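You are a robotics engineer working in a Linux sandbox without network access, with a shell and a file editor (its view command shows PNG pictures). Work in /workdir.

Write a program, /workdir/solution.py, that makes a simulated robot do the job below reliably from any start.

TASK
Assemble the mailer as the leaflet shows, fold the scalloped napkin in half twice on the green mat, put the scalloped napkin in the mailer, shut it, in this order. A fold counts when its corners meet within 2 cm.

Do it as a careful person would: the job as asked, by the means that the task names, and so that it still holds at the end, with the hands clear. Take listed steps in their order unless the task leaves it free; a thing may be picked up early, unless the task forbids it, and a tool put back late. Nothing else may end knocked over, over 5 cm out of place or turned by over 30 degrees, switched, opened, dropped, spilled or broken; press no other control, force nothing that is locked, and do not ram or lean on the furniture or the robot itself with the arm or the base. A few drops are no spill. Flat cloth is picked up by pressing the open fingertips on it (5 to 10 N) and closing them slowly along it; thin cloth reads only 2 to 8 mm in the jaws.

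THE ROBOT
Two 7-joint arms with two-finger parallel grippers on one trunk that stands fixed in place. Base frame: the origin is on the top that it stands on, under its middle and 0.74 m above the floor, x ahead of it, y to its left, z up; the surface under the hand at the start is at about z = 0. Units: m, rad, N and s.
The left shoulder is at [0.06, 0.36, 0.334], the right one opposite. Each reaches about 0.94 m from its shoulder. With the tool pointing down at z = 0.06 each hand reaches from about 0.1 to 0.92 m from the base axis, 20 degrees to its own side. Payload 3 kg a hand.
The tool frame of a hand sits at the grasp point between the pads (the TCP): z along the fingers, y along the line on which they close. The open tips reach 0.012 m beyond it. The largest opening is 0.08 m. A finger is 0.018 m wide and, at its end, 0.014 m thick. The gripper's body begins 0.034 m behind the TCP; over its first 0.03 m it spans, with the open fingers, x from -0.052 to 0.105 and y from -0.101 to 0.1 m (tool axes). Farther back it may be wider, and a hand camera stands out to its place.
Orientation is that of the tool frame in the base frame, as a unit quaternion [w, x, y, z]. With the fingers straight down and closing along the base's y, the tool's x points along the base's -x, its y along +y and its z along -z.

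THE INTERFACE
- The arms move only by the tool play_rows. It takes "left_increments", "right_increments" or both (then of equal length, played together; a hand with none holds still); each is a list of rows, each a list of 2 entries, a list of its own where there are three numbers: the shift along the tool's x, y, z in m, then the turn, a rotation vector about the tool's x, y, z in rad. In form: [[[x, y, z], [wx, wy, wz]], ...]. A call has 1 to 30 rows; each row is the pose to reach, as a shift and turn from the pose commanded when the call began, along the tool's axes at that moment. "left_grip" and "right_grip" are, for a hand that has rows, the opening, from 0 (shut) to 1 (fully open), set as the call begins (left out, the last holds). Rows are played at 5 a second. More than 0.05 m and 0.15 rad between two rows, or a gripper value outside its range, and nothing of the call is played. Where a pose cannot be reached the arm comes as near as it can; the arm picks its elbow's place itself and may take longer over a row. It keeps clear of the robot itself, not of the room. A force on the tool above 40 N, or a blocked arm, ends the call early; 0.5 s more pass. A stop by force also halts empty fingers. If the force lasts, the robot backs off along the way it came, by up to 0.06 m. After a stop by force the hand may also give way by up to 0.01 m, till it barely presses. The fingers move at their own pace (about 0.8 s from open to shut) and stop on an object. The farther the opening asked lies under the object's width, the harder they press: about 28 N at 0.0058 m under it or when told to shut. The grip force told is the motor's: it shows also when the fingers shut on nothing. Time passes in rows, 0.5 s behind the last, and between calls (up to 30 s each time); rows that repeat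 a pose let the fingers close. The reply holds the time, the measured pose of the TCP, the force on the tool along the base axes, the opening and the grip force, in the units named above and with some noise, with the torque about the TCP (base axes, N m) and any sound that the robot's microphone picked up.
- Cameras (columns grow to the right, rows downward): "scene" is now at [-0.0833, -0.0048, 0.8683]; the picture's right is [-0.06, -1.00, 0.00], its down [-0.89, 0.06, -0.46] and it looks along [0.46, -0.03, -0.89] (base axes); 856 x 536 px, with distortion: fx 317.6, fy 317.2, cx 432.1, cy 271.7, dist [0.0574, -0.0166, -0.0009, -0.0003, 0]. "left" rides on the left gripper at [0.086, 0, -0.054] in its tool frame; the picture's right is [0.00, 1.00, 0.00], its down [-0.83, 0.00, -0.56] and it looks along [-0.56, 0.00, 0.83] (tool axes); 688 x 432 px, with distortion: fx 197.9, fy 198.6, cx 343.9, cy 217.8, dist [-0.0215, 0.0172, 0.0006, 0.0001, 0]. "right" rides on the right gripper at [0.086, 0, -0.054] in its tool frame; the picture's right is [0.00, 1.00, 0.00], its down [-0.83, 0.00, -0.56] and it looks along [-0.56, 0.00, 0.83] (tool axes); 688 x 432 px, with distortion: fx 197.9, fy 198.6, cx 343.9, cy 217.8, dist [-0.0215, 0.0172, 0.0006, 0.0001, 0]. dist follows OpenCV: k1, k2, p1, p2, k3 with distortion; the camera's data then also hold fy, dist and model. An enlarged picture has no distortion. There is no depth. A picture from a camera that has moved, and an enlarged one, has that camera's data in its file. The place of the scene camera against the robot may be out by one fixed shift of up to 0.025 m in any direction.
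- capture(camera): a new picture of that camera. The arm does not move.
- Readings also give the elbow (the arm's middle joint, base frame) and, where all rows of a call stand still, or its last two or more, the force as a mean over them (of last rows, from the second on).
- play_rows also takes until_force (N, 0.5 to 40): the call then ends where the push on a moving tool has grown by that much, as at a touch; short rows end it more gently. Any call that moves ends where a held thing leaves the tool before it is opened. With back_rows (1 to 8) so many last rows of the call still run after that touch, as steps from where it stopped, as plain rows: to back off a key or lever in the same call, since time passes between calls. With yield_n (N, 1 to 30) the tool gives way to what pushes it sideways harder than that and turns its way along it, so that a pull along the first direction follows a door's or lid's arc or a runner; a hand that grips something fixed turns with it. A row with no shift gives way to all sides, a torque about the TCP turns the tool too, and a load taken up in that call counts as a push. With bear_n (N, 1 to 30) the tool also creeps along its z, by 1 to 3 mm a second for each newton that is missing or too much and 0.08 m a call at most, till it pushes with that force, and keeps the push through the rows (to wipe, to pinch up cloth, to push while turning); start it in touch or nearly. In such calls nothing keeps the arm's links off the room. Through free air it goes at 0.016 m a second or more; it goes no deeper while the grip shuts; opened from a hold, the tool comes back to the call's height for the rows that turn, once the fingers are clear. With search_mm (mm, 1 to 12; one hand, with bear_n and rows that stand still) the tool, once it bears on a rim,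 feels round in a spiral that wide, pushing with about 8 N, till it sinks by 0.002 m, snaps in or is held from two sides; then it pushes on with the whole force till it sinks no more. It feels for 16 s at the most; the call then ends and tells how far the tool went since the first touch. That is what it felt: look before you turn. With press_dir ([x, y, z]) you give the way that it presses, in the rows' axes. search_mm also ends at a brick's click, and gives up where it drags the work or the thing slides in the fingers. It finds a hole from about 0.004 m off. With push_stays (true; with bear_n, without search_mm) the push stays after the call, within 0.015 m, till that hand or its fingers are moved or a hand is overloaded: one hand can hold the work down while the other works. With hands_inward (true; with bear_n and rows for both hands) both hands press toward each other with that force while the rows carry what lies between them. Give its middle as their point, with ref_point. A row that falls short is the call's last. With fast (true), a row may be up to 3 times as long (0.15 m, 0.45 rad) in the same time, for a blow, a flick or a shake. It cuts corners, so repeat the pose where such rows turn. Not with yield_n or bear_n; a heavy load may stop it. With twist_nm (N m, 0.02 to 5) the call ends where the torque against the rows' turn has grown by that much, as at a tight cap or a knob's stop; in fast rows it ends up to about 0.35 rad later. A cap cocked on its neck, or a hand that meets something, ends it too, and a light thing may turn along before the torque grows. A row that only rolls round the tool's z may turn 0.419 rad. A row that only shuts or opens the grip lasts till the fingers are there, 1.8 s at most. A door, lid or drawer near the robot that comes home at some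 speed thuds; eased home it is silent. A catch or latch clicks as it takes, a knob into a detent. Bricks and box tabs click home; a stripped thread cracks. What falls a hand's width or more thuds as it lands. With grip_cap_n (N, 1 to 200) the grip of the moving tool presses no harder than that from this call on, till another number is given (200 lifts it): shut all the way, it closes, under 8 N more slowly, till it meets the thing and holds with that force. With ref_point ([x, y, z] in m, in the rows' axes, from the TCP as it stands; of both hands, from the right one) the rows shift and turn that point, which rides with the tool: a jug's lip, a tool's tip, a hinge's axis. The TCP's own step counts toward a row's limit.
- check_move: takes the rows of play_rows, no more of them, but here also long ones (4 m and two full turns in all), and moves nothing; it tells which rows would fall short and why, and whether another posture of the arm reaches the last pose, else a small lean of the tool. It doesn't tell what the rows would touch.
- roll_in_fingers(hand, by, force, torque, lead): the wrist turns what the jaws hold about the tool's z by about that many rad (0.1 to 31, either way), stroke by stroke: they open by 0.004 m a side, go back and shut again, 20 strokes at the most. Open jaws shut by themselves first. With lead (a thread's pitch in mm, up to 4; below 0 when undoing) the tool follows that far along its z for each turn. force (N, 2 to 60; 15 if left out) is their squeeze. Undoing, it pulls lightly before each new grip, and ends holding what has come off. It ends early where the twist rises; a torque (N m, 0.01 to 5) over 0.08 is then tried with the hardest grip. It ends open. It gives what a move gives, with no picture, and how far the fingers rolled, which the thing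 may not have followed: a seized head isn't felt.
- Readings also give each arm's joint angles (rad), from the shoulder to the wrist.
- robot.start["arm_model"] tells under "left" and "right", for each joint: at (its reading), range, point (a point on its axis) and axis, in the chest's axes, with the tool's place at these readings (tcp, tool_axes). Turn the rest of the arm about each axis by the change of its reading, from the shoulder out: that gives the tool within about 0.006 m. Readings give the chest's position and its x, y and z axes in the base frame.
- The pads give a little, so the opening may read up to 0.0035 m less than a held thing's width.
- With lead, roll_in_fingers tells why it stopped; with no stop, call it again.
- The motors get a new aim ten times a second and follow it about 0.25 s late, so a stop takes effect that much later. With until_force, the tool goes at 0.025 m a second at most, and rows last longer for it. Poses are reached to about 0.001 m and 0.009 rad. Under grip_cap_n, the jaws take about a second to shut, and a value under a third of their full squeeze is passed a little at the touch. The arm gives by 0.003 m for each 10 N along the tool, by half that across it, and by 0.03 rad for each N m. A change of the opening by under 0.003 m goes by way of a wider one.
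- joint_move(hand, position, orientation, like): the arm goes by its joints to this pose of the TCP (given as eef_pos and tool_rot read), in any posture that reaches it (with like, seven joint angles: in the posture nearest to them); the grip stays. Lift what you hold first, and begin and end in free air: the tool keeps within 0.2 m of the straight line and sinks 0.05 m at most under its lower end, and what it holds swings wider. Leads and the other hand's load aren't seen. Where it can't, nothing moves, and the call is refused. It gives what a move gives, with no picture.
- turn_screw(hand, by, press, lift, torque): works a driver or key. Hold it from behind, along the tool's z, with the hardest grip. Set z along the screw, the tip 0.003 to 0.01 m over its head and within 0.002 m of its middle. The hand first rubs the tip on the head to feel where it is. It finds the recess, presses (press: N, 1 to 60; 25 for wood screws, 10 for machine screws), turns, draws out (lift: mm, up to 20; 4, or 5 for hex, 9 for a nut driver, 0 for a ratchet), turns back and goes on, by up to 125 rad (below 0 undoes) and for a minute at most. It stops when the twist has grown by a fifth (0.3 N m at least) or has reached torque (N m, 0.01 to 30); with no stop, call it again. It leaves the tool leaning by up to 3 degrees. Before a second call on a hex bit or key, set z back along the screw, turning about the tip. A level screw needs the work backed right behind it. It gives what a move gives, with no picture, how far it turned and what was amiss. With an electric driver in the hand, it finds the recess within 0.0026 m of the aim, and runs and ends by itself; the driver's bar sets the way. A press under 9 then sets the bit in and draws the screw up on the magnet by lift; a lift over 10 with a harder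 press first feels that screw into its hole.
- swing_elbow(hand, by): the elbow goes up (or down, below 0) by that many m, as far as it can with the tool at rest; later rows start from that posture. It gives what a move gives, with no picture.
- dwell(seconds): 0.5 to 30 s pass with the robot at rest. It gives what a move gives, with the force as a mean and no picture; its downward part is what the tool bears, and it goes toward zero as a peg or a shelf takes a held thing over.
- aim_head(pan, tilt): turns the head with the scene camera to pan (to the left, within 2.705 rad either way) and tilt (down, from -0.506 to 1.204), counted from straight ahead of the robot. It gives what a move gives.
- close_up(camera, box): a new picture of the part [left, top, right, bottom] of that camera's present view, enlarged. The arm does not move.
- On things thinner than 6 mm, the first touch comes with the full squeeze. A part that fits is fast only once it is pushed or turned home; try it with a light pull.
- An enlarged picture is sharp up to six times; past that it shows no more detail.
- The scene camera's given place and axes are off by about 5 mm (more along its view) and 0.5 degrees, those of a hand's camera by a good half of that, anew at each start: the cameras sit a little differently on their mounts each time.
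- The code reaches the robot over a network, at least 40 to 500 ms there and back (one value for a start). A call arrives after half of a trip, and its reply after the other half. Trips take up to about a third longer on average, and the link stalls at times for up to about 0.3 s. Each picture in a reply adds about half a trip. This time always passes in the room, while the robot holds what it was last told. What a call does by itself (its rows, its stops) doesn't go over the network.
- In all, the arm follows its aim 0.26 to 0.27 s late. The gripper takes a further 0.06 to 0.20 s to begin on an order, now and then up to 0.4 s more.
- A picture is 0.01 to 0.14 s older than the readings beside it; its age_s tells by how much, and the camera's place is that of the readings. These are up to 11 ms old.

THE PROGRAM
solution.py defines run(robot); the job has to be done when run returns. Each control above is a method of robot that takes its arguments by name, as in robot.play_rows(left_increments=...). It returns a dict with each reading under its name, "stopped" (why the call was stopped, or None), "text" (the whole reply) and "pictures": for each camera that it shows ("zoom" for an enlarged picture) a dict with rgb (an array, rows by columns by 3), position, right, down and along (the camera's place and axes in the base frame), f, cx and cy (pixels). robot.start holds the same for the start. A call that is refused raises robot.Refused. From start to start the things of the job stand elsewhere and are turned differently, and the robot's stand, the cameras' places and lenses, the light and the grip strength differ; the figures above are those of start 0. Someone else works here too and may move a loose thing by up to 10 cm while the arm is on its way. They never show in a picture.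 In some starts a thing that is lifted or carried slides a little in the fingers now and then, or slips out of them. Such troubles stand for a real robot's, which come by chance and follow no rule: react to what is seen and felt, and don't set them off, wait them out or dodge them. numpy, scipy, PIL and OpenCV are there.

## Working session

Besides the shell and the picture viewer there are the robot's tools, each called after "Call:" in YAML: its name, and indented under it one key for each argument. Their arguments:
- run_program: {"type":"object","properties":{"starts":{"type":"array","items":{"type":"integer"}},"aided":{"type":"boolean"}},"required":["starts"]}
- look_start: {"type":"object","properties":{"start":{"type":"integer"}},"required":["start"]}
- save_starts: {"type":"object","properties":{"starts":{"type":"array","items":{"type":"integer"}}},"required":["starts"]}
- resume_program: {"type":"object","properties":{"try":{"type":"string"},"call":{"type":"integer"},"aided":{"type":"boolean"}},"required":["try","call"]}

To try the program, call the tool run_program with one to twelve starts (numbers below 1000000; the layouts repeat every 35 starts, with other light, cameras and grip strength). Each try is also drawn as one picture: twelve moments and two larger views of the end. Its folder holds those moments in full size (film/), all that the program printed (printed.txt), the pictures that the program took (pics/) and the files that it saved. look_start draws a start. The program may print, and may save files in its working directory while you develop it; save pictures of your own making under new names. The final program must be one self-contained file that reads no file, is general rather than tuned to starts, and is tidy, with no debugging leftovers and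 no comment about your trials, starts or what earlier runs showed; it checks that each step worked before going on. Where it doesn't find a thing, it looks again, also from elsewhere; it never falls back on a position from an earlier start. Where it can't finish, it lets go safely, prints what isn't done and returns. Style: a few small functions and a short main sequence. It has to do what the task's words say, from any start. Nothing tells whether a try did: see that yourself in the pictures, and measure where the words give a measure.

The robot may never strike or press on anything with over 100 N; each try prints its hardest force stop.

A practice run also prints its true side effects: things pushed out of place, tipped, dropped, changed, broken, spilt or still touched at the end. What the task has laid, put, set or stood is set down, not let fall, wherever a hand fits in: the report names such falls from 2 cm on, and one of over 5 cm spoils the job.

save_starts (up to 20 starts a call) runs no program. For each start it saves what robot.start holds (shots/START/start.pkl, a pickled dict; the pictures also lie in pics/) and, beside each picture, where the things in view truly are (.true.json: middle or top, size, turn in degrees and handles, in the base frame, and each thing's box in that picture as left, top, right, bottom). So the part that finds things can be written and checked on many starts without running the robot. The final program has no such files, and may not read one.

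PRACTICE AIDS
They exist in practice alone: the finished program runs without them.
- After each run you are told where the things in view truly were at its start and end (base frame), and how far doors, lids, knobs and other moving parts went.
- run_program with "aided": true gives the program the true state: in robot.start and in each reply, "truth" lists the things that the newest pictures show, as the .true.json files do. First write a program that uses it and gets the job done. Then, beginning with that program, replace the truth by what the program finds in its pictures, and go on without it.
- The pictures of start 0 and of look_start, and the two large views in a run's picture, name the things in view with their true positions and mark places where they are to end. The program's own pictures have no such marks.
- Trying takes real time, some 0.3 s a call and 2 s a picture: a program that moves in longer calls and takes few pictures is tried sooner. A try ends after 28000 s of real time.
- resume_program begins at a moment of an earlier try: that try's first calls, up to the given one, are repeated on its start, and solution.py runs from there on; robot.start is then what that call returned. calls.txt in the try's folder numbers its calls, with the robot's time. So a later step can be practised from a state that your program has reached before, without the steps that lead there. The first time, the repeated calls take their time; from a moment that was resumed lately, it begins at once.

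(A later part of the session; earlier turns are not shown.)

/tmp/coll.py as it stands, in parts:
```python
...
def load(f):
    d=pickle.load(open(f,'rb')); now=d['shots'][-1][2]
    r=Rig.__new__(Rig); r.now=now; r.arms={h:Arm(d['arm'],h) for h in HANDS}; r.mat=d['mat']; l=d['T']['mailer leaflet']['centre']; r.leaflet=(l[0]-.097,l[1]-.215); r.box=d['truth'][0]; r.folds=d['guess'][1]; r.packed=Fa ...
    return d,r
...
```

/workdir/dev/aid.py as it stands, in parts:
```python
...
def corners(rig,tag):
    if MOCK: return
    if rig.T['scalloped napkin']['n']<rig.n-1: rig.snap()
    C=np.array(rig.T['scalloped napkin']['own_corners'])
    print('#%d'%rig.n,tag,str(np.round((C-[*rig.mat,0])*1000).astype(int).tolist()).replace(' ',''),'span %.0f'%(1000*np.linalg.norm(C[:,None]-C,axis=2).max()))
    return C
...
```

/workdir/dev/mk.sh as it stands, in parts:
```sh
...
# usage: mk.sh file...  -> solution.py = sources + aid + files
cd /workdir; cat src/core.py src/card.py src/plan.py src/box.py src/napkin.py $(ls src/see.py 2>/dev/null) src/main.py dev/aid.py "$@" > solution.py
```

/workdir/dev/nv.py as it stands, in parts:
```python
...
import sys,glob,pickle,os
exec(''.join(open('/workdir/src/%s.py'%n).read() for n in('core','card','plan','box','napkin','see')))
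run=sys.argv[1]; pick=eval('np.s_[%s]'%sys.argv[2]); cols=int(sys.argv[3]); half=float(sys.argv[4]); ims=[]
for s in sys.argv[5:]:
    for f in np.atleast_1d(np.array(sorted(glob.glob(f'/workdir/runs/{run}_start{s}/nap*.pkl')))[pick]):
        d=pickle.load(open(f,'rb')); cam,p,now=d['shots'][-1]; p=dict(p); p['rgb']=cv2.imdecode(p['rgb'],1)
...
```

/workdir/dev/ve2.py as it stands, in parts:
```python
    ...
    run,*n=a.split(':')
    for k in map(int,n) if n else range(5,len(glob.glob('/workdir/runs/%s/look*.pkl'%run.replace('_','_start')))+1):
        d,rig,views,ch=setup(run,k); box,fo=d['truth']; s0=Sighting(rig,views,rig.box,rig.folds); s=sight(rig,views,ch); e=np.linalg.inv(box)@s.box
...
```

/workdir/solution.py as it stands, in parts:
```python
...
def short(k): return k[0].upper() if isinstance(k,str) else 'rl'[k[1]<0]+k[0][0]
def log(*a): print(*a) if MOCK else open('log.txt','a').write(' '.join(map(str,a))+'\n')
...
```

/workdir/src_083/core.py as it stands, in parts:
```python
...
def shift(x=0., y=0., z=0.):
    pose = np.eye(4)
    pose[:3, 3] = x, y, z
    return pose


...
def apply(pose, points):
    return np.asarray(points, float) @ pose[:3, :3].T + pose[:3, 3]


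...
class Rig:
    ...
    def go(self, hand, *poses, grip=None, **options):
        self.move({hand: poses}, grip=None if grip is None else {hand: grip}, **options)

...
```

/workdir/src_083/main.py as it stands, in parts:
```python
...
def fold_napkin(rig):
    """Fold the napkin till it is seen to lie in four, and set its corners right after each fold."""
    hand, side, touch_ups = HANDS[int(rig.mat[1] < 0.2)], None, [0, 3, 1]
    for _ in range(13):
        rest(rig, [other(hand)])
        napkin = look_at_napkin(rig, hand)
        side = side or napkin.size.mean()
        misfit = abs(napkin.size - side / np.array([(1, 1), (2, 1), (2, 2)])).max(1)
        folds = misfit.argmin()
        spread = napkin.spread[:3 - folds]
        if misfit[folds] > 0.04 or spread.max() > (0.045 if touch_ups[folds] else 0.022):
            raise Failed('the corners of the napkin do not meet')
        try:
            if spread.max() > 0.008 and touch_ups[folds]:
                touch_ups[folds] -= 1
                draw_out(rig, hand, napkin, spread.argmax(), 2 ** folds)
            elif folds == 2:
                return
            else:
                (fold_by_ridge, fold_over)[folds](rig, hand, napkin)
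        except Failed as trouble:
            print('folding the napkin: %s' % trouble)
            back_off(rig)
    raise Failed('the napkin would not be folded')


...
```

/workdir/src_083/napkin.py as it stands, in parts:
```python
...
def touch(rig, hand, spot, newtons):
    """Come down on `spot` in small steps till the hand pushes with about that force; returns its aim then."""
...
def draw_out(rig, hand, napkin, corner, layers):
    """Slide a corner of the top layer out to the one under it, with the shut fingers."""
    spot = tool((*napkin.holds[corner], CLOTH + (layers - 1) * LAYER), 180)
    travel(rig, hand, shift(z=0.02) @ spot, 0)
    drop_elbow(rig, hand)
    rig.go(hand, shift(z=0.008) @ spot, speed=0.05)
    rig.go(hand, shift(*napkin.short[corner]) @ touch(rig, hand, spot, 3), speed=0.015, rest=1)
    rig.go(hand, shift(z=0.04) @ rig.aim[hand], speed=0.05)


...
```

```bash
cd /workdir; cat dev/aid.py; cat > /tmp/hang.py <<'E'
import sys,glob,pickle,os
exec(''.join(open('/workdir/src/%s.py'%n).read() for n in('core','card','plan','box','napkin','see')))
f=lambda v:str(np.round(v).astype(int).tolist()).replace(' ','')
for dd in sorted(glob.glob('/workdir/runs/0[78][23]_start1??')):
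    fs=sorted(glob.glob(dd+'/nap*.pkl'))
    if len(fs)<4: continue
    d=pickle.load(open(fs[-1],'rb')); e=pickle.load(open(fs[-2],'rb'))
    if 'box' not in d: continue
    C=np.array(d['T']['scalloped napkin']['own_corners']); L=1000*apply(np.linalg.inv(d['box']),C)
    M=1000*np.array(e['T']['scalloped napkin']['own_corners'])
    s=''
    for lf in sorted(glob.glob(dd+'/look*.pkl'))[::-1][:8]:
        k=pickle.load(open(lf,'rb'))
        T=k.get('T',{}).get('scalloped napkin')
        if T and 'own_corners' in T and np.array(T['own_corners'])[:,2].min()>0.03:
            H=1000*np.array(T['own_corners']); s='hang z1 %.0f dz %s'%(H[1,2],f((H[1,2]-H[:,2])[[0,3,2]]))
    print(dd[14:],'mat',f(-(M-M[1])[[0,3,2],1]),s,'box',f((L-L[1])[[0,3,2],0]),'c1',f(L[1,0]))
E
python3 /tmp/hang.py
```

```text
# ---------------------------------------------------------------- dev aids
import pickle,sys,time
np.set_printoptions(precision=3,suppress=True,linewidth=200)
MOCK=None
NAME={'front':'front wall','back':'back wall','lid':'lid','tuck':'tuck flap'}
for _s,_n in((1,'right'),(-1,'left')):
    for _k,_v in(('front ear','front ear'),('back ear','back ear'),('outer','outer wall'),('top','wall top'),('inner','inner wall'),('wing','lid wing')): NAME[_k,_s]=_n+' '+_v
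def short(k): return k[0].upper() if isinstance(k,str) else 'rl'[k[1]<0]+k[0][0]
def log(*a): print(*a) if MOCK else open('log.txt','a').write(' '.join(map(str,a))+'\n')
def caller():
    f=sys._getframe(2)
    while f.f_code.co_name in('send','move','go','set_grip','press','call','grasp','swing_to','travel','jog','_c'): f=f.f_back
    return '%s:%d'%(f.f_code.co_name,f.f_lineno-f.f_code.co_firstlineno)
class Dev(Rig):
    spare=[0]; errs=False
    def __init__(s,robot):
        s.T={}; s.n=0; s.looks=0; s.shown={}; s.stops=[]; s.note(robot.start); Rig.__init__(s,robot); s.cams=dict(robot.start.get('pictures') or {})
        s.shots=[]
    def note(s,r):
        for t in r.get('truth') or []: s.T[t['name']]=dict(t,n=s.n)
    def call(s,name,**k):
        s.n+=1; r=Rig.call(s,name,**k); s.note(r); s.cams.update(r.get('pictures') or {})
        if MOCK: return r
        extra=[l for l in r.get('text','').split('\n') if l and not l.startswith(('clock','left_','right_','chest','head','stops so far','picture','left joints','right joints'))]
        if r.get('stopped'): s.stops.append('#%d %s'%(s.n,caller()))
        if name not in('capture','close_up'):
            b=[s.arms[h].balls(posture(s,h)) for h in HANDS]; g=apart(b[0][:,8:],b[1][:,:19])[0]; g=min(g,apart(b[0][:,8:19],b[1][:,19:])[0])
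            if g<.025: extra.insert(0,'gap%.0f'%(1000*g))
            if s.errs:
              for h in HANDS:
                rows=k.get(h+'_increments'); want=apply(s.aim[h],rows[-1][0]) if rows else vec(*k['position']) if k.get('hand')==h else None
                if want is not None: extra.insert(0,'e'+h[0]+str(np.round(1000*(s.pose(h)[:3,3]-want),1).tolist()).replace(' ',''))
            log('#%d %.0fs'%(s.n,s.now['clock']),caller(),s.changes(),*['%s%s w%.1f'%(h[0].upper(),str(np.round(s.force(h)).astype(int).tolist()).replace(' ',''),1000*s.width(h)) for h in HANDS if np.linalg.norm(s.force(h))>1.5 or h+'_grip' in k],' | '.join(extra)[:150])
        return r
    def changes(s):
        m=s.T.get('mailer'); out=''
        if m:
            cur={'M':(*np.round(np.array(m['centre'])*1000).astype(int).tolist(),int(m['yaw'])%360,m.get('tilt'))}
            cur.update({short(k):int(round(s.T['mailer '+v]['now'])) for k,v in NAME.items() if 'mailer '+v in s.T})
            for k,v in cur.items():
                if (s.shown.get(k)!=v if k=='M' else abs(s.shown.get(k,0)-v)>1): out+=' %s=%s'%(k,str(v).replace(' ','')); s.shown[k]=v
        return out
    def force(s,hand):
        f=sys._getframe(1)
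        if MOCK and f.f_code.co_name=='squeeze': return (3 if hand=='left' else -3)*f.f_locals['place'][:3,:3]@f.f_locals['outward']
        return Rig.force(s,hand)
    def snap(s,c='scene'): return s.call('capture',camera=c)['pictures'][c]
    def zoom(s,points,c='scene'):
        cam=s.cams.get(c) or s.snap(c)
        P=np.array(points)-cam['position']; z=P@cam['along']; x,y=P@cam['right']/z,P@cam['down']/z; g=1+.05*(x*x+y*y); u=np.c_[cam['cx']+cam['f']*x*g,cam['cy']+cam['f']*y*g]
        H,W=cam['rgb'].shape[:2]
        return s.call('close_up',camera=c,box=[int(x) for x in np.clip(np.r_[u.min(0)-22,u.max(0)+22],0,(W,H,W,H))])['pictures']['zoom']
    def true_state(s,since=-1):
        folds={k:s.T['mailer '+v]['now'] for k,v in NAME.items() if s.T.get('mailer '+v,{'n':-2})['n']>=since}
        m=s.T['mailer']; box=flat(*m['centre'][:2],m['yaw']); P=panel_poses(np.eye(4),{**s.folds,**folds}); A=[(0,0)]; B=[m['centre'][:2]]
        for k in folds:
            t=s.T['mailer '+NAME[k]]; par,cr,way,_=PANELS[k]
            if t['n']>=m['n'] and (par=='base' or k in(('top',1),('top',-1),('inner',1),('inner',-1),'lid','tuck') and abs(t['pivot'][2]-.002)<.0011): A.append(cr); B.append(t['pivot'][:2])
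        A,B=np.array(A,float),np.array(B); a,b=A-A.mean(0),B-B.mean(0)
        if len(A)>2:
            yaw=m['yaw']+np.clip(wrap(np.degrees(np.arctan2((a[:,0]*b[:,1]-a[:,1]*b[:,0]).sum(),(a*b).sum()))-m['yaw']),-.5,.5); box=flat(*m['centre'][:2],yaw)
        return box,folds
    def setup(s):
        if 'green mat' not in s.T or 'mailer leaflet' not in s.T or 'mailer' not in s.T: s.snap()
        s.mat=vec(*s.T['green mat']['top'][:2]); l=s.T.get('mailer leaflet',{'centre':[s.mat[0]+.265,s.mat[1]-.02]})['centre']; s.leaflet=(l[0]-.097,l[1]-.215)
        s.box,f=s.true_state(); s.folds.update(f)
        if MOCK:
            def extra(m,w,h,b):
                P=as_balls(card_points(s.box,s.folds,.06))
                if len(P) and not w.startswith(('slide_box','crease_back','raise_back')): m.log(w,h[0]+' card',apart(b[:13],P)+.01)
            MOCK.extra=extra
RESCUE=False; LONG=False
_take_view=take_view
def take_view(rig,camera,points=None):
    if MOCK: return
    v=_take_view(rig,camera,points); p=dict(rig.cams['zoom' if points is not None else camera]); p['rgb']=cv2.imencode('.jpg',p['rgb'],[1,96])[1]
    rig.shots.append((camera,p,{k:x for k,x in rig.now.items() if k not in('pictures','truth')})); return v
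_sight=sight
def sight(rig,views,creases):
    rig.last=s=_sight(rig,views,creases); return s
_look=look
def look(rig,creases=(),elsewhere=True):
    if isinstance(rig,Rehearsal): return
    if MOCK: MOCK.t+=1.8; return
    n=rig.n+1; rig.shots=[]; rig.looks+=1; t=time.process_time()
    before=dict(guess=(rig.box,dict(rig.folds)),seen=dict(rig.seen),skew=rig.skew.copy(),sure=rig.sure,clicked=set(rig.clicked),holder=rig.holder,mat=rig.mat,step=rig.step,where=sys._getframe(1).f_code.co_name,n=n,arm={k:rig.robot.start[k] for k in START0})
    try: _look(rig,creases,elsewhere); err=None
    except Failed as e: err=e
    box,folds=rig.true_state(n); pickle.dump(dict(before,shots=rig.shots,truth=(box,folds),T=rig.T),open('look%03d.pkl'%rig.looks,'wb'))
    e=np.linalg.inv(box)@rig.box; s=rig.last; far=np.hypot(*e[:2,3])
    bad={short(k):(round(v),round(rig.folds[k])) for k,v in folds.items() if abs(rig.folds[k]-v)>(9 if k[0] not in('top','inner') else 30)}
    log('   look %d pics %d err %.1f,%.1f,%.1f share %.2f doubt %.1f moved %.0f cpu %.1f'%(rig.looks,len(rig.shots),*1000*e[:2,3],heading(e[:,0]),s.share,1000*s.doubt,1000*gap(before['guess'][0],box)[0],time.process_time()-t),str(bad or '').replace(' ','').replace("'",''),err or '',rig.changes())
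    if RESCUE and rig.looks>4 and (err or far>.008 or any(abs(a-b)>20 for a,b in bad.values())):
        print('RESCUE%d'%rig.looks,end=' '); rig.box=box; rig.folds.update(folds); rig.seen=dict(rig.folds)
    elif err: raise err
def corners(rig,tag):
    if MOCK: return
    if rig.T['scalloped napkin']['n']<rig.n-1: rig.snap()
    C=np.array(rig.T['scalloped napkin']['own_corners'])
    print('#%d'%rig.n,tag,str(np.round((C-[*rig.mat,0])*1000).astype(int).tolist()).replace(' ',''),'span %.0f'%(1000*np.linalg.norm(C[:,None]-C,axis=2).max()))
    return C
_look_at_napkin=look_at_napkin
def look_at_napkin(rig,hand):
    if MOCK:
        travel(rig,hand,tool((*rig.mat,.2),180)); rig.nl=k=getattr(rig,'nl',-1)+1; n=Napkin.__new__(Napkin); n.size=vec(*[(.245,.245),(.122,.245),(.125,.13)][min(k,2)]); n.spread=np.zeros(2); n.lag=0; n.short=np.zeros((2,2))+.005; n.holds=rig.mat+np.array([(.07,-.1),(.07,.1)]); n.confirm=lambda v:0
        n.frame=flat(*rig.mat+((.118,-.123),(.098,-.12),(.1,-.135))[min(k,2)],0); n.middle=flat(*rig.mat,0); n.points=np.array([(-x,y) for x in np.arange(0,n.size[0],.005) for y in(0,n.size[1])]); return n
    rig.shots=[]
    try: n=_look_at_napkin(rig,hand)
    finally: pickle.dump(dict(shots=rig.shots,T=rig.T,skew=rig.skew,mat=rig.mat,middle=rig.mat,arm={k:rig.robot.start[k] for k in START0}),open('nap%03d.pkl'%rig.n,'wb'))
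    C=np.array(rig.T['scalloped napkin']['own_corners'])[:,:2]; L=1000*(C-n.frame[:2,3])@n.frame[:2,:2]; f=lambda v:str(np.round(v).astype(int).tolist()).replace(' ','')
    print('#%d size%s spread%s lag%.0f yaw%.0f'%(rig.n,f(1000*n.size),f(1000*n.spread),1000*n.lag,heading(n.frame[:,0])),f(L) if LONG or np.ptp(L,axis=0).max()<100 else '','span %.0f'%np.linalg.norm(L[:,None]-L,axis=2).max(),end=' '); return n
_napkin_inside=napkin_inside
def napkin_inside(rig):
    if MOCK: return True
    rig.shots=[]; ok=_napkin_inside(rig); pickle.dump(dict(shots=rig.shots,T=rig.T,skew=rig.skew,mat=rig.mat,box=rig.box,arm={k:rig.robot.start[k] for k in START0}),open('nap%03d.pkl'%rig.n,'wb')); return ok
_smooth=smooth
def smooth(rig,hand,spot):
    if not MOCK: rig.snap(hand); corners(rig,'R')
    _smooth(rig,hand,spot)
_gather=gather
def gather(rig,hand,*a):
    k=len(rig.stops); w=_gather(rig,hand,*a)
    if MOCK: rig.now[hand+'_gripper_width']=MOCK.w[hand]=.003; return .003
    print('%s%sw%.1f'%(hand[0],'!'*(len(rig.stops)-k),1000*w),end=' '); return w
_survey=survey
def survey(rig):
    if MOCK:
        rig.setup(); rig.go('left',shift(-.04,0,.05)@rig.aim['left']); t=apply(rig.box,(0,.03,0))
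        for hand,sides in(('right',((260,240,280),(110,130,90))),('left',((200,180,220),(50,70,30)))):
            stand_clear(rig,other(hand),np.array([(*t[:2],z,.2) for z in(.1,.3,.5)]))
            for facings in sides: go_to_view(rig,hand,t,facings)
        return
    _survey(rig); m=rig.T['green mat']['top']; l=rig.T['mailer leaflet']['centre']
    print('mat err',1000*(rig.mat-m[:2]),'leaflet',1000*(vec(*rig.leaflet)-(l[0]-.097,l[1]-.215)),'skew',1000*rig.skew[0,:3],'%.0fs'%rig.now['clock'])
_travel=travel
def travel(rig,hand,goal,grip=None):
    rig.spare=1; _travel(rig,hand,goal,grip)
    if not isinstance(rig,Rehearsal) and rig.spare<0.012: (print if MOCK else log)('     route spare %s %.3f'%(hand,rig.spare),sys._getframe(1).f_code.co_name,goal[:3,3])
_best_place=best_place
def best_place(rig,ways,yaws):
    way,grip,path=_best_place(rig,ways,yaws); (print if MOCK else log)('==',rig.step,way.__defaults__[0],np.array(rig.spare),grip,[(*np.round(t[:2,3]-[0,rig.mat[1]],2).tolist(),round(heading(t[:,0])%360)) for t in path[-1:]]); return way,grip,path
_achieve=achieve
def achieve(rig,what,done,step,yaws,*variants):
    rig.step=step.__name__; tries=[]
    def counted(r,*a):
        if not isinstance(r,Rehearsal): tries.append(r.n); log('-- %s%s at call %d'%(rig.step,a,r.n))
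        return step(r,*a)
    try: _achieve(rig,what,done,counted,yaws,*variants)
    finally:
        if not MOCK: print(rig.step[:12]+str(tries).replace(' ',''),end=' ')
    rig.step='pack'
def guarded(f):
    def g(robot):
        r=Dev(robot); r.step=''
        try: f(r)
        except Failed as e: print('\nFAILED',e)
        print('stops',*r.stops)
    return g
START0=('arm_model','chest position')
072_start108 mat [2,2,8] hang z1 94 dz [-1,-1,8] box [3,2,10] c1 48
072_start109 mat [8,12,4] hang z1 79 dz [-17,-1,-3] box [-8,4,-1] c1 57
072_start111 mat [8,10,5] hang z1 92 dz [-5,-1,-2] box [2,3,-2] c1 49
072_start116 mat [5,4,8] hang z1 92 dz [0,2,10] box [4,5,11] c1 47
072_start118 mat [5,12,6] hang z1 84 dz [-10,3,-3] box [-3,6,0] c1 55
072_start119 mat [-3,-2,7] hang z1 75 dz [-18,-15,0] box [-15,-13,0] c1 61
072_start125 mat [4,14,6] hang z1 83 dz [-15,2,1] box [-8,5,-1] c1 57
072_start129 mat [7,10,6] hang z1 84 dz [-12,2,-2] box [0,4,-1] c1 49
072_start131 mat [9,16,-2] hang z1 93 dz [0,11,-1] box [7,14,-1] c1 46
072_start138 mat [-4,3,6] hang z1 74 dz [-20,-10,-1] box [-15,-5,0] c1 65
072_start139 mat [6,4,8]  box [6,3,9] c1 44
073_start140 mat [7,7,14]  box [0,0,12] c1 57
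073_start141 mat [-7,5,5]  box [-26,-5,-1] c1 57
073_start142 mat [10,12,5]  box [-7,4,-1] c1 50
073_start145 mat [-4,4,4]  box [-10,-5,-1] c1 56
073_start147 mat [9,11,5]  box [-1,1,0] c1 42
073_start148 mat [5,5,7]  box [-4,-4,0] c1 55
073_start149 mat [11,16,3]  box [7,8,0] c1 44
073_start150 mat [-11,5,-3]  box [-17,1,-4] c1 59
073_start152 mat [14,14,4]  box [1,3,-2] c1 53
073_start155 mat [-2,1,9]  box [-4,-3,9] c1 56
073_start162 mat [2,5,9]  box [-5,-4,1] c1 56
073_start166 mat [-7,6,5]  box [-15,-3,-3] c1 53
083_start156 mat [3,8,4]  box [-7,4,1] c1 52
083_start157 mat [5,10,5]  box [-9,4,-1] c1 55
083_start158 mat [-1,6,7]  box [-22,-9,-4] c1 65
083_start159 mat [6,13,2]  box [-8,4,-3] c1 58
083_start161 mat [2,10,2]  box [-9,7,0] c1 55
083_start163 mat [2,5,6]  box [-8,3,8] c1 47
083_start165 mat [4,9,3]  box [0,5,-1] c1 45
083_start167 mat [8,14,3]  box [-10,2,-4] c1 54
083_start168 mat [4,7,6]  box [-4,-2,0] c1 51
083_start169 mat [-4,-3,4]  box [-22,-18,-7] c1 56
083_start170 mat [2,3,8]  box [-8,-8,-10] c1 57
083_start171 mat [3,7,8]  box [-7,-3,1] c1 48
```

```bash
cd /workdir; for d in runs/083_start*; do echo -n "${d:14} "; tr '\n' ' ' < $d/printed.txt | grep -o ' R \[\[.*packed' | sed 's/c[0-9]* //g' | cut -c1-520; done; grep -n "HEM\b" src/*.py | head
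```

```text
156  R [[99,-137,15],[98,-136,4],[97,-140,5],[95,-142,11]] span 11 #505 size[127,135] spread[3,9] lag6 yaw-7 [[-1,2],[-4,5],[-6,1],[-5,-3]] span 8 #507 size[127,134] spread[3,6] lag4 yaw-6 [[-1,2],[-4,5],[-6,1],[-5,-3]] span 8 rw2.8 white 0.61 of 1.00 #541 packed
157  R [[102,-117,33],[100,-126,4],[103,-131,5],[102,-134,19]] span 31 #491 size[129,137] spread[2,12] lag13 yaw-4 [[0,3],[-10,7],[-7,2],[-5,-3]] span 11 #493 size[130,137] spread[1,13] lag12 yaw-4 [[-1,1],[-11,6],[-8,1],[-6,-4]] span 11 rw3.0 white 0.58 of 1.00 #526 packed
158  R [[98,-116,28],[98,-133,4],[97,-140,5],[93,-137,15]] span 33 #508 size[130,138] spread[7,11] lag14 yaw-9 [[6,11],[4,9],[4,2],[0,3]] span 10 #510 size[129,137] spread[6,11] lag12 yaw-8 [[4,9],[2,8],[2,1],[-2,1]] span 10 rw3.3 white 0.59 of 1.00 #542 packed
159  R [[90,-131,16],[98,-127,4],[97,-130,5],[93,-138,15]] span 16 #503 size[128,138] spread[5,4] lag7 yaw-8 [[4,7],[3,13],[2,11],[1,0]] span 14 #505 size[127,137] spread[5,4] lag7 yaw-7 [[4,7],[3,13],[2,11],[1,0]] span 14 rw3.0 white 0.62 of 1.00 #538 packed
161  R [[92,-123,10],[98,-125,4],[97,-127,5],[95,-134,9]] span 11 #487 size[122,140] spread[9,8] lag10 yaw-9 [[3,11],[1,11],[0,9],[0,1]] span 11 DRAW0[-3, -10] #500 size[124,139] spread[8,9] lag13 yaw-11 [[4,10],[0,12],[1,10],[0,2]] span 10 #502 size[124,140] spread[7,9] lag12 yaw-11 [[4,10],[0,12],[1,10],[0,2]] span 10 rw3.0 white 0.61 of 1.00 #534 packed
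163  R [[108,-114,21],[103,-125,4],[103,-130,5],[101,-123,16]] span 23 #580 size[127,132] spread[9,2] lag11 yaw-3 [[10,13],[3,6],[4,0],[2,5]] span 15 DRAW0[-10, -10] #593 size[124,129] spread[2,2] lag3 yaw-2 [[0,4],[1,6],[1,0],[-3,0]] span 6 #595 size[123,130] spread[2,3] lag4 yaw-3 [[0,4],[1,6],[1,0],[-3,0]] span 6 rw3.8 white 0.60 of 1.00 #631 packed
165  R [[100,-114,25],[101,-120,4],[105,-123,5],[103,-128,9]] span 22 #525 size[125,139] spread[6,13] lag8 yaw-8 [[-4,5],[-5,9],[1,7],[-1,0]] span 9 #527 size[125,139] spread[6,13] lag9 yaw-8 [[-4,5],[-5,9],[1,7],[-1,0]] span 9 rw3.6 white 0.57 of 1.00 #559 packed
167  R [[95,-130,18],[97,-122,4],[97,-125,5],[94,-135,11]] span 16 #498 size[125,141] spread[5,8] lag11 yaw-7 [[4,8],[1,16],[1,13],[0,2]] span 14 #503 size[122,138] spread[4,6] lag11 yaw-6 [[5,6],[2,14],[2,11],[2,0]] span 14 rw2.7 white 0.63 of 1.00 #538 packed
168  R [[99,-114,24],[101,-125,4],[101,-131,5],[97,-127,14]] span 26 #502 size[126,135] spread[9,6] lag9 yaw-8 [[1,11],[2,6],[2,0],[-2,2]] span 11 DRAW0[-4, -10] #515 size[126,133] spread[4,9] lag7 yaw-9 [[-5,2],[-1,6],[-2,0],[-6,-2]] span 10 #517 size[127,135] spread[3,9] lag9 yaw-10 [[-3,3],[1,8],[0,2],[-5,0]] span 10 rw3.5 white 0.58 of 1.00 #550 packed
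169  R [[101,-121,18],[99,-130,4],[97,-134,5],[97,-126,10]] span 19 #482 size[127,135] spread[6,2] lag8 yaw-5 [[6,9],[6,5],[4,1],[5,8]] span 8 #484 size[126,133] spread[5,2] lag6 yaw-4 [[4,8],[4,4],[3,0],[3,7]] span 8 rw3.2 white 0.62 of 1.00 #517 packed
170  R [[101,-117,19],[102,-126,4],[97,-133,5],[101,-122,13]] span 22 #514 size[131,141] spread[11,7] lag13 yaw-9 [[4,14],[4,7],[1,-1],[2,9]] span 16 DRAW0[-9, -12] #527 size[125,136] spread[3,6] lag7 yaw-9 [[0,4],[5,6],[0,-3],[-1,2]] span 10 #529 size[126,137] spread[4,7] lag9 yaw-10 [[1,5],[5,8],[1,-1],[0,4]] span 10 rw2.9 white 0.60 of 1.00 #562 packed
171  R [[99,-116,21],[98,-126,4],[96,-134,5],[93,-128,15]] span 24 #504 size[123,138] spread[9,9] lag9 yaw-7 [[1,11],[3,8],[3,0],[-2,3]] span 11 DRAW0[-2, -10] #518 size[123,135] spread[4,9] lag8 yaw-7 [[-1,3],[1,7],[1,-1],[-3,-1]] span 9 #520 size[123,133] spread[4,9] lag6 yaw-6 [[-3,2],[-1,5],[-1,-3],[-5,-2]] span 9 rw3.1 white 0.58 of 1.00 #554 packed
src/see.py:354:HEM = 0.007           # from a corner of the napkin to its white
src/see.py:421:        self.size, self.spread = np.ptp(self.points, axis=0), np.linalg.norm(corners - top, axis=1) - HEM
src/see.py:422:        self.holds, self.short = top - 0.025 * diagonals.T, corners - top - (HEM + 0.001) * diagonals.T
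```

```bash
cd /workdir; for d in runs/0[78]*; do f=$d/printed.txt; [ -f $f ] && tr '\n' ' ' < $f | grep -o 'spread\[[-0-9]*,[-0-9]*\] lag[-0-9]* yaw[-0-9]* \[\[[^ ]* span [0-9]* DRAW[^#]*#[0-9]* size[^ ]* spread[^ ]* lag[-0-9]* yaw[-0-9]* [^ ]* span [0-9]*' | sed "s|^|${d:5} |" | sed 's/ lag[-0-9]* yaw[-0-9]*//g; s/#[0-9]* size[^ ]*//'; done
```

```text
083_start161 spread[9,8] [[3,11],[1,11],[0,9],[0,1]] span 11 DRAW0[-3, -10]  spread[8,9] [[4,10],[0,12],[1,10],[0,2]] span 10
083_start163 spread[9,2] [[10,13],[3,6],[4,0],[2,5]] span 15 DRAW0[-10, -10]  spread[2,2] [[0,4],[1,6],[1,0],[-3,0]] span 6
083_start168 spread[9,6] [[1,11],[2,6],[2,0],[-2,2]] span 11 DRAW0[-4, -10]  spread[4,9] [[-5,2],[-1,6],[-2,0],[-6,-2]] span 10
083_start170 spread[11,7] [[4,14],[4,7],[1,-1],[2,9]] span 16 DRAW0[-9, -12]  spread[3,6] [[0,4],[5,6],[0,-3],[-1,2]] span 10
083_start171 spread[9,9] [[1,11],[3,8],[3,0],[-2,3]] span 11 DRAW0[-2, -10]  spread[4,9] [[-1,3],[1,7],[1,-1],[-3,-1]] span 9
```

```bash
cd /workdir; python3 - <<'E'
s=open('src/napkin.py').read()
old="""    rig.go(hand, shift(z=0.008) @ spot, speed=0.05)
    rig.go(hand, shift(*napkin.short[corner]) @ touch(rig, hand, spot, 3), speed=0.015, rest=1)
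"""
new="""    rig.go(hand, shift(z=0.008) @ spot, speed=0.05)
    pull = napkin.short[corner] - 0.002 * (layers == 4)     # allows for what is lost when it is picked up
    rig.go(hand, shift(*pull) @ touch(rig, hand, spot, 3), speed=0.015, rest=1)
"""
assert old in s; open('src/napkin.py','w').write(s.replace(old,new))
s=open('src/main.py').read()
old="            if spread.max() > 0.008 and touch_ups[folds]:\n"
new="            if spread.max() > (0.008 if folds < 2 else 0.0045) and touch_ups[folds]:\n"
assert old in s; open('src/main.py','w').write(s.replace(old,new))
E
cat > dev/final.sh <<'E'
#!/bin/bash
cd /workdir; cat src/{core,card,plan,box,napkin,see,main}.py | grep -v '# dev$' > solution.py
python3 -c "import solution" && awk 'length>120{print FILENAME": "FNR": "length}' solution.py; wc solution.py; grep -n 'print\|log(\|spare\|open(' solution.py
E
chmod +x dev/final.sh; dev/final.sh; cat src/core.py src/card.py
```

```text
 1955 12438 96904 solution.py
296:CLEAR, AMPLE = 0.03, 0.04             # room to spare that will do, and past which more is no better
410:    """How much an arm in the postures `q` has to spare, and its balls."""
452:    spare, walls, tips = np.ones((4, 4, len(routes))), np.ones(len(routes)), []
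458:            spare[leg] = np.minimum(spare[leg], [room, near, low, apart(balls[:, 8:], neighbour) + 0.01])
462:    lack = np.maximum(0, CLEAR - spare)
464:    if walls[best] < 0 or spare[..., best].min() < -0.04:
541:    """How much there is to spare between the arms; their forearms do not go quite where they are expected."""
547:    """How much there is to spare when `step` is done with the mailer at each of `places`."""
550:    spare, q, balls = {'card': card_gap(rig, places, rig.folds)}, {}, {}
553:        spare[kind] = np.minimum(spare.get(kind, 1), room)
563:    return AMPLE - np.linalg.norm(np.maximum(0, AMPLE - np.array(list(spare.values()))), axis=0)
573:    """How much an arm has to spare while it takes the mailer by `grip` along each of the `paths`."""
578:    q, spare = np.tile(q, (len(paths), 1)), 1
582:        spare = np.minimum(spare, np.minimum(np.where(miss > 0.004, -miss, room + 0.01),
584:    return spare
601:        spare = np.array([step_gap(rig, way, places) for way in ways])
602:        worth = spare.max(0) - [np.dot(gap(rig.box, place), (0.02, 0.004)) for place in places]
603:        options = [(i, share, bow) for i in np.argsort(-worth)[:20] if spare[:, i].max() > max(here) + 0.006
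617:                return ways[spare[:, options[option][0]].argmax()], GRIPS[grip], list(paths[option, 1:])
624:    """How much there is to spare for an upright hand whose shut fingers stand on the table, and the arm's balls."""
627:    spare, balls = arm_gap(rig, hand, q)
632:    return np.min([np.where(miss > 0.004, -miss, spare), 4 * off_mat + 0.008, off_feet, upright], 0), balls
636:    """The grips on opposite edges of the flat blank, and how much each has to spare at each of `places`."""
646:            spare = np.minimum(gaps[0][i][0], gaps[1][j][0])
647:            fit = spare > 0
648:            spare[fit] = np.minimum(spare[fit], arms_gap(gaps[0][i][1][fit], gaps[1][j][1][fit]))
650:            room.append(spare)
658:        spare = step_gap(rig, step, places) - 0.002 * np.maximum(0, off)
659:        return (np.maximum(0, 0.032 - spare) / 0.004) ** 4 + 1e6 * (spare < 0)
1308:        red, green, blue = np.moveaxis(np.log(self.rgb + 4), 2, 0)
1787:            print('moving the blank: %s' % trouble)
1809:            print('%s: %s' % (what, trouble))
1901:            print('folding the napkin: %s' % trouble)
1916:            print('packing the napkin: %s' % trouble)
1951:            print('Gave up (%s). Not done: %s.' % (trouble, ', '.join(what for _, what in steps[done:])))
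1955:    print('The folded napkin is in the mailer, and the mailer is shut.')
import re
from contextlib import suppress

import cv2
import numpy as np
from scipy.linalg import block_diag
from scipy.ndimage import grey_erosion
from scipy.spatial.transform import Rotation

HANDS = ('left', 'right')
UP, ACROSS = np.array([0., 0., 1.]), np.array([1., 0., 0.])
TIP = 0.0124          # finger ends beyond the TCP
HALF = 0.0085         # half the width of a finger
THICK = 0.0133        # thickness of a finger end
CARD = 0.003
GIVE = np.array([0.00015, 0.00015, 0.0003])     # how far an arm yields to a newton


class Failed(Exception):
    """A step that could not be completed."""


# ---------------------------------------------------------------- geometry

def vec(*values):
    return np.array(values, float)


def sin(degrees):
    return np.sin(np.radians(degrees))


def cos(degrees):
    return np.cos(np.radians(degrees))


def wrap(degrees):
    return (degrees + 180) % 360 - 180


def heading(v):
    return np.degrees(np.arctan2(v[1], v[0]))


def shift(x=0., y=0., z=0.):
    pose = np.eye(4)
    pose[:3, 3] = x, y, z
    return pose


def spin(axis, degrees, about=(0, 0, 0)):
    pose = np.eye(4)
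    pose[:3, :3] = Rotation.from_rotvec(np.radians(degrees) * vec(*axis)).as_matrix()
    pose[:3, 3] = about - pose[:3, :3] @ about
    return pose


def flat(x, y, yaw):
    return shift(x, y) @ spin(UP, yaw)


def apply(pose, points):
    return np.asarray(points, float) @ pose[:3, :3].T + pose[:3, 3]


def tool(at, facing, lean=0., toward=0., point=(0, 0, 0), nod=0.):
    """Pose of a hand that has `point` (tool axes, from between the finger ends) at `at`.

    `facing` is the direction of its camera side; the wrist leans by `nod` that way and by `lean` to `toward`.
    """
    turn = spin((-sin(toward), cos(toward), 0), lean) @ spin(UP, facing) @ spin((0, 1, 0), nod)
    return shift(*at) @ turn @ np.diag([1., -1, -1, 1]) @ shift(-point[0], -point[1], -point[2] - TIP)


def mirror(pose, side):
    """The same hand pose for the other side of the y axis, when `side` is -1."""
    return np.diag([side, 1, 1, 1.]) @ pose @ np.diag([1, side, 1, 1.])


def between(a, b, t):
    pose = np.eye(4)
    turn = Rotation.from_matrix(a[:3, :3].T @ b[:3, :3]).as_rotvec()
    pose[:3, :3] = a[:3, :3] @ Rotation.from_rotvec(turn * t).as_matrix()
    pose[:3, 3] = a[:3, 3] + t * (b[:3, 3] - a[:3, 3])
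    return pose


def gap(a, b):
    turn = Rotation.from_matrix(a[:3, :3].T @ b[:3, :3]).magnitude()
    return np.linalg.norm(a[:3, 3] - b[:3, 3]), turn


# ---------------------------------------------------------------- moving the arms

class Rig:
    """The robot, with the pose that each hand was last told to take."""

    def __init__(self, robot):
        self.robot = robot
        self.now = robot.start
        self.aim = {hand: self.pose(hand) for hand in HANDS}
        self.arms = {hand: Arm(robot.start, hand) for hand in HANDS}
        self.overview, self.skew, self.sure = robot.start['pictures']['scene'], np.zeros((3, 6)), camera_doubt()
        self.box, self.folds, self.seen = None, dict.fromkeys(PANELS, 0.), dict.fromkeys(PANELS, 0.)
        self.holder, self.clicks, self.clicked, self.packed, self.keep_off = None, 0, set(), False, 0.

    def call(self, control, **arguments):
        try:
            reply = getattr(self.robot, control)(**arguments)
        except self.robot.Refused as refusal:
            raise Failed('%s was refused: %s' % (control, refusal))
        if 'left_eef_pos' in reply:
            self.now = reply
        self.clicks += any(line.startswith('heard') and 'click' in line for line in reply['text'].splitlines())
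        return reply

    def pose(self, hand):
        w, x, y, z = self.now[hand + '_tool_rot']
        pose = shift(*self.now[hand + '_eef_pos'])
        pose[:3, :3] = Rotation.from_quat([x, y, z, w]).as_matrix()
        return pose

    def force(self, hand):
        return vec(*self.now[hand + '_ft_force'])

    def width(self, hand):
        return self.now[hand + '_gripper_width']

    def rows(self, paths, speed=0.24, rate=0.74):
        """The lists of poses in `paths`, filled in to five a second."""
        paths = {hand: [self.aim[hand]] + list(path) for hand, path in paths.items()}
        rows = {hand: [] for hand in paths}
        for i in range(max(map(len, paths.values())) - 1):
            legs = {hand: (path[min(i, len(path) - 1)], path[min(i + 1, len(path) - 1)])
                    for hand, path in paths.items()}
            seconds = max(max(far / speed, turn / rate) for far, turn in (gap(*leg) for leg in legs.values()))
            count = max(1, int(np.ceil(5 * seconds - 0.01)))
            for hand, leg in legs.items():
                rows[hand] += [between(*leg, k / count) for k in range(1, count + 1)]
        return rows

    def send(self, rows, grip, options):
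        """One call of up to 30 rows; returns how many were played, or None if it was stopped."""
        arguments = dict(options)
        for hand, poses in rows.items():
            steps = [np.linalg.inv(self.aim[hand]) @ pose for pose in poses[:30]]
            arguments[hand + '_increments'] = [
                [step[:3, 3].tolist(), Rotation.from_matrix(step[:3, :3]).as_rotvec().tolist()] for step in steps]
            if hand in grip:
                arguments[hand + '_grip'] = float(np.clip(grip[hand] / 0.08, 0, 1))
        reply = self.call('play_rows', **arguments)
        if reply['stopped']:
            self.aim = {hand: self.pose(hand) for hand in HANDS}
            return None
        short = dict(re.findall(r'(left|right) hand out of reach\D*(\d+)', reply['text']))
        played = min([len(steps), *map(int, short.values())])
        for hand, poses in rows.items():
            self.aim[hand] = self.pose(hand) if 'bear_n' in options else poses[played - 1]
            if hand in short:
                self.settle(hand)
        return played

    def move(self, paths, speed=0.2, rate=0.7, rest=0, grip=None, folding=(), **options):
        """Lead the hands through their lists of poses together, going on after a short row or a passing jolt.

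        `grip` maps hands to openings, `folding` creases to the angles that the move leaves them at.
        """
        self.folds.update(folding)
        rows = {hand: poses + poses[-1:] * rest for hand, poses in self.rows(paths, speed, rate).items()}
        jolted = False
        for _ in range(max(map(len, rows.values())) // 30 + 6):
            count, before = max(map(len, rows.values())), dict(self.aim)
            if not count:
                break
            played = self.send(rows, grip or {}, options)
            if played is None:
                if jolted:
                    raise Failed('a move was stopped: %s' % self.now['stopped'])
                played, jolted = int(np.argmin([sum(np.dot(gap(self.aim[hand], rows[hand][i]), (1, 0.1))
                                                    for hand in rows) for i in range(min(count, 30))])), True
                back = {hand: [rows[hand][played] if hand in rows else before[hand]] for hand in HANDS}
                if self.send(self.rows(back, 0.03, 0.3), {}, {}) is None:
                    raise Failed('a move was stopped: %s' % self.now['stopped'])
            else:
                grip = None
            rows = self.rows({hand: poses[played:] for hand, poses in rows.items()})

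    def jog(self, hand, pose, rows, grip=None):
        """A small step in contact; tells whether it ran to its end."""
        return self.send(self.rows({hand: [pose] * rows}), {} if grip is None else {hand: grip}, {}) is not None

    def settle(self, hand):
        """Take the aim of a hand at rest from its readings, which clears what has crept in."""
        self.aim[hand] = shift(*-GIVE * self.force(hand)) @ self.pose(hand)

    def swing_to(self, hand, goal):
        """Go by the joints to the posture `goal`, or lead the hand along that way if the robot sees none."""
        poses = self.arms[hand].forward(np.linspace(self.now[hand + '_joint angles'], goal, 8)[1:])[0]
        turn = np.roll(Rotation.from_matrix(poses[-1, :3, :3]).as_quat(), 1)
        try:
            reply = self.call('joint_move', hand=hand, position=poses[-1, :3, 3].tolist(), orientation=turn.tolist(),
                              like=goal.tolist())
        except Failed:
            return self.go(hand, *poses, speed=0.15, rate=0.6)
        self.aim[hand] = self.pose(hand)
        if reply['stopped']:
            raise Failed('a move was stopped: %s' % reply['stopped'])

    def go(self, hand, *poses, grip=None, **options):
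        self.move({hand: poses}, grip=None if grip is None else {hand: grip}, **options)

    def set_grip(self, hand, opening, rest=4):
        self.go(hand, self.aim[hand], grip=opening, rest=rest)

    def grasp(self, hand, what):
        self.set_grip(hand, 0)
        if not 0.001 < self.width(hand) < 0.008:
            raise Failed('the %s hand did not get hold of %s' % (hand, what))

    def press(self, hand, touching, newtons):
        """From just above, come down to the pose `touching` and keep a push there."""
        self.go(hand, shift(z=0.004) @ touching, speed=0.08)
        self.go(hand, shift(z=-0.0005 * newtons) @ touching, speed=0.01, rest=1)


# ---------------------------------------------------------------- the mailer
# Mailer frame: origin on the table under the middle of the base, x to its right, y to its lid.

WALL_Y = 0.0865       # front and back creases
WALL = 0.0475         # height of the front wall
LID_REACH = 0.2575    # from the back crease to the edge of the tuck


def both_halves(half):
    return half + [(-x, y) for x, y in half[::-1]]


def card_panels():
    """Panel name: parent, a point of its crease, the way it runs from there, flat outline."""
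    panels = {
        'base': (None, (0, 0), (1, 0), both_halves([(.098, -.0865), (.098, .0865)])),
        'front': ('base', (0, -.0865), (0, -1), both_halves([(.095, -.0865), (.095, -.134), (.0105, -.134),
                                                            (.0074, -.1266), (.001, -.1235)])[::-1]),
        'back': ('base', (0, .0865), (0, 1), both_halves([(.095, .0865), (.095, .1346)])),
        'lid': ('back', (0, .1346), (0, 1), both_halves([(.087, .1346), (.087, .3043)])),
        'tuck': ('lid', (0, .3043), (0, 1), both_halves([(.082, .3043), (.082, .322), (.079, .333),
                                                        (.071, .341), (.06, .344)]))}
    ear = [(.095, .0885), (.173, .0895), (.177, .094), (.177, .116), (.152, .128), (.095, .132)]
    sided = {
        'front ear': ('front', .095, [(x, -y) for x, y in ear]),
        'back ear': ('back', .095, ear),
        'outer': ('base', .098, [(.098, -.0865), (.1463, -.0865), (.1463, .0865), (.098, .0865)]),
        'top': ('outer', .1463, [(.1463, -.083), (.153, -.083), (.153, .083), (.1463, .083)]),
        'inner': ('top', .153, [(.153, -.083), (.1985, -.0805), (.1985, -.062), (.2015, -.06), (.2015, -.032),
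                                (.1985, -.03), (.1985, .03), (.2015, .032), (.2015, .06), (.1985, .062),
                                (.1985, .0805), (.153, .083)]),
        'wing': ('lid', .087, [(.087, .135), (.096, .139), (.1085, .157), (.1197, .185), (.1255, .208),
                               (.1255, .283), (.087, .296)])}
    for side in (1, -1):
        for name, (parent, crease, outline) in sided.items():
            panels[name, side] = (parent if parent in panels else (parent, side), (side * crease, 0), (side, 0),
                                  [(side * x, y) for x, y in outline])
    return panels


PANELS = card_panels()


def panel_poses(box, folds):
    """Where each panel has been taken from its flat place, with the creases at the angles `folds`."""
    poses = {None: box}
    for name, (parent, crease, way, _) in PANELS.items():
        poses[name] = poses[parent] @ spin((way[1], -way[0], 0), folds.get(name, 0), (*crease, CARD / 2))
    return poses


def card_points(box, folds, above=-1.):
    """Points spread over the card, leaving out those lower than `above`."""
    points = []
    for name, pose in panel_poses(box, folds).items():
        if name:
            rim = np.array(PANELS[name][3])
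            rim = np.concatenate([np.linspace(a, b, int(np.linalg.norm(b - a) / 0.03) + 1, endpoint=False)
                                  for a, b in zip(rim, np.roll(rim, -1, 0))])
            spread = np.concatenate([rim, (rim[::2] + rim.mean(0)) / 2, [rim.mean(0)]])
            points.append(apply(pose, np.c_[spread, np.full(len(spread), CARD / 2)]))
    points = np.concatenate(points)
    points = points[points[:, 2] > above]
    return points[np.unique(np.round(points / 0.012), axis=0, return_index=True)[1]]
```

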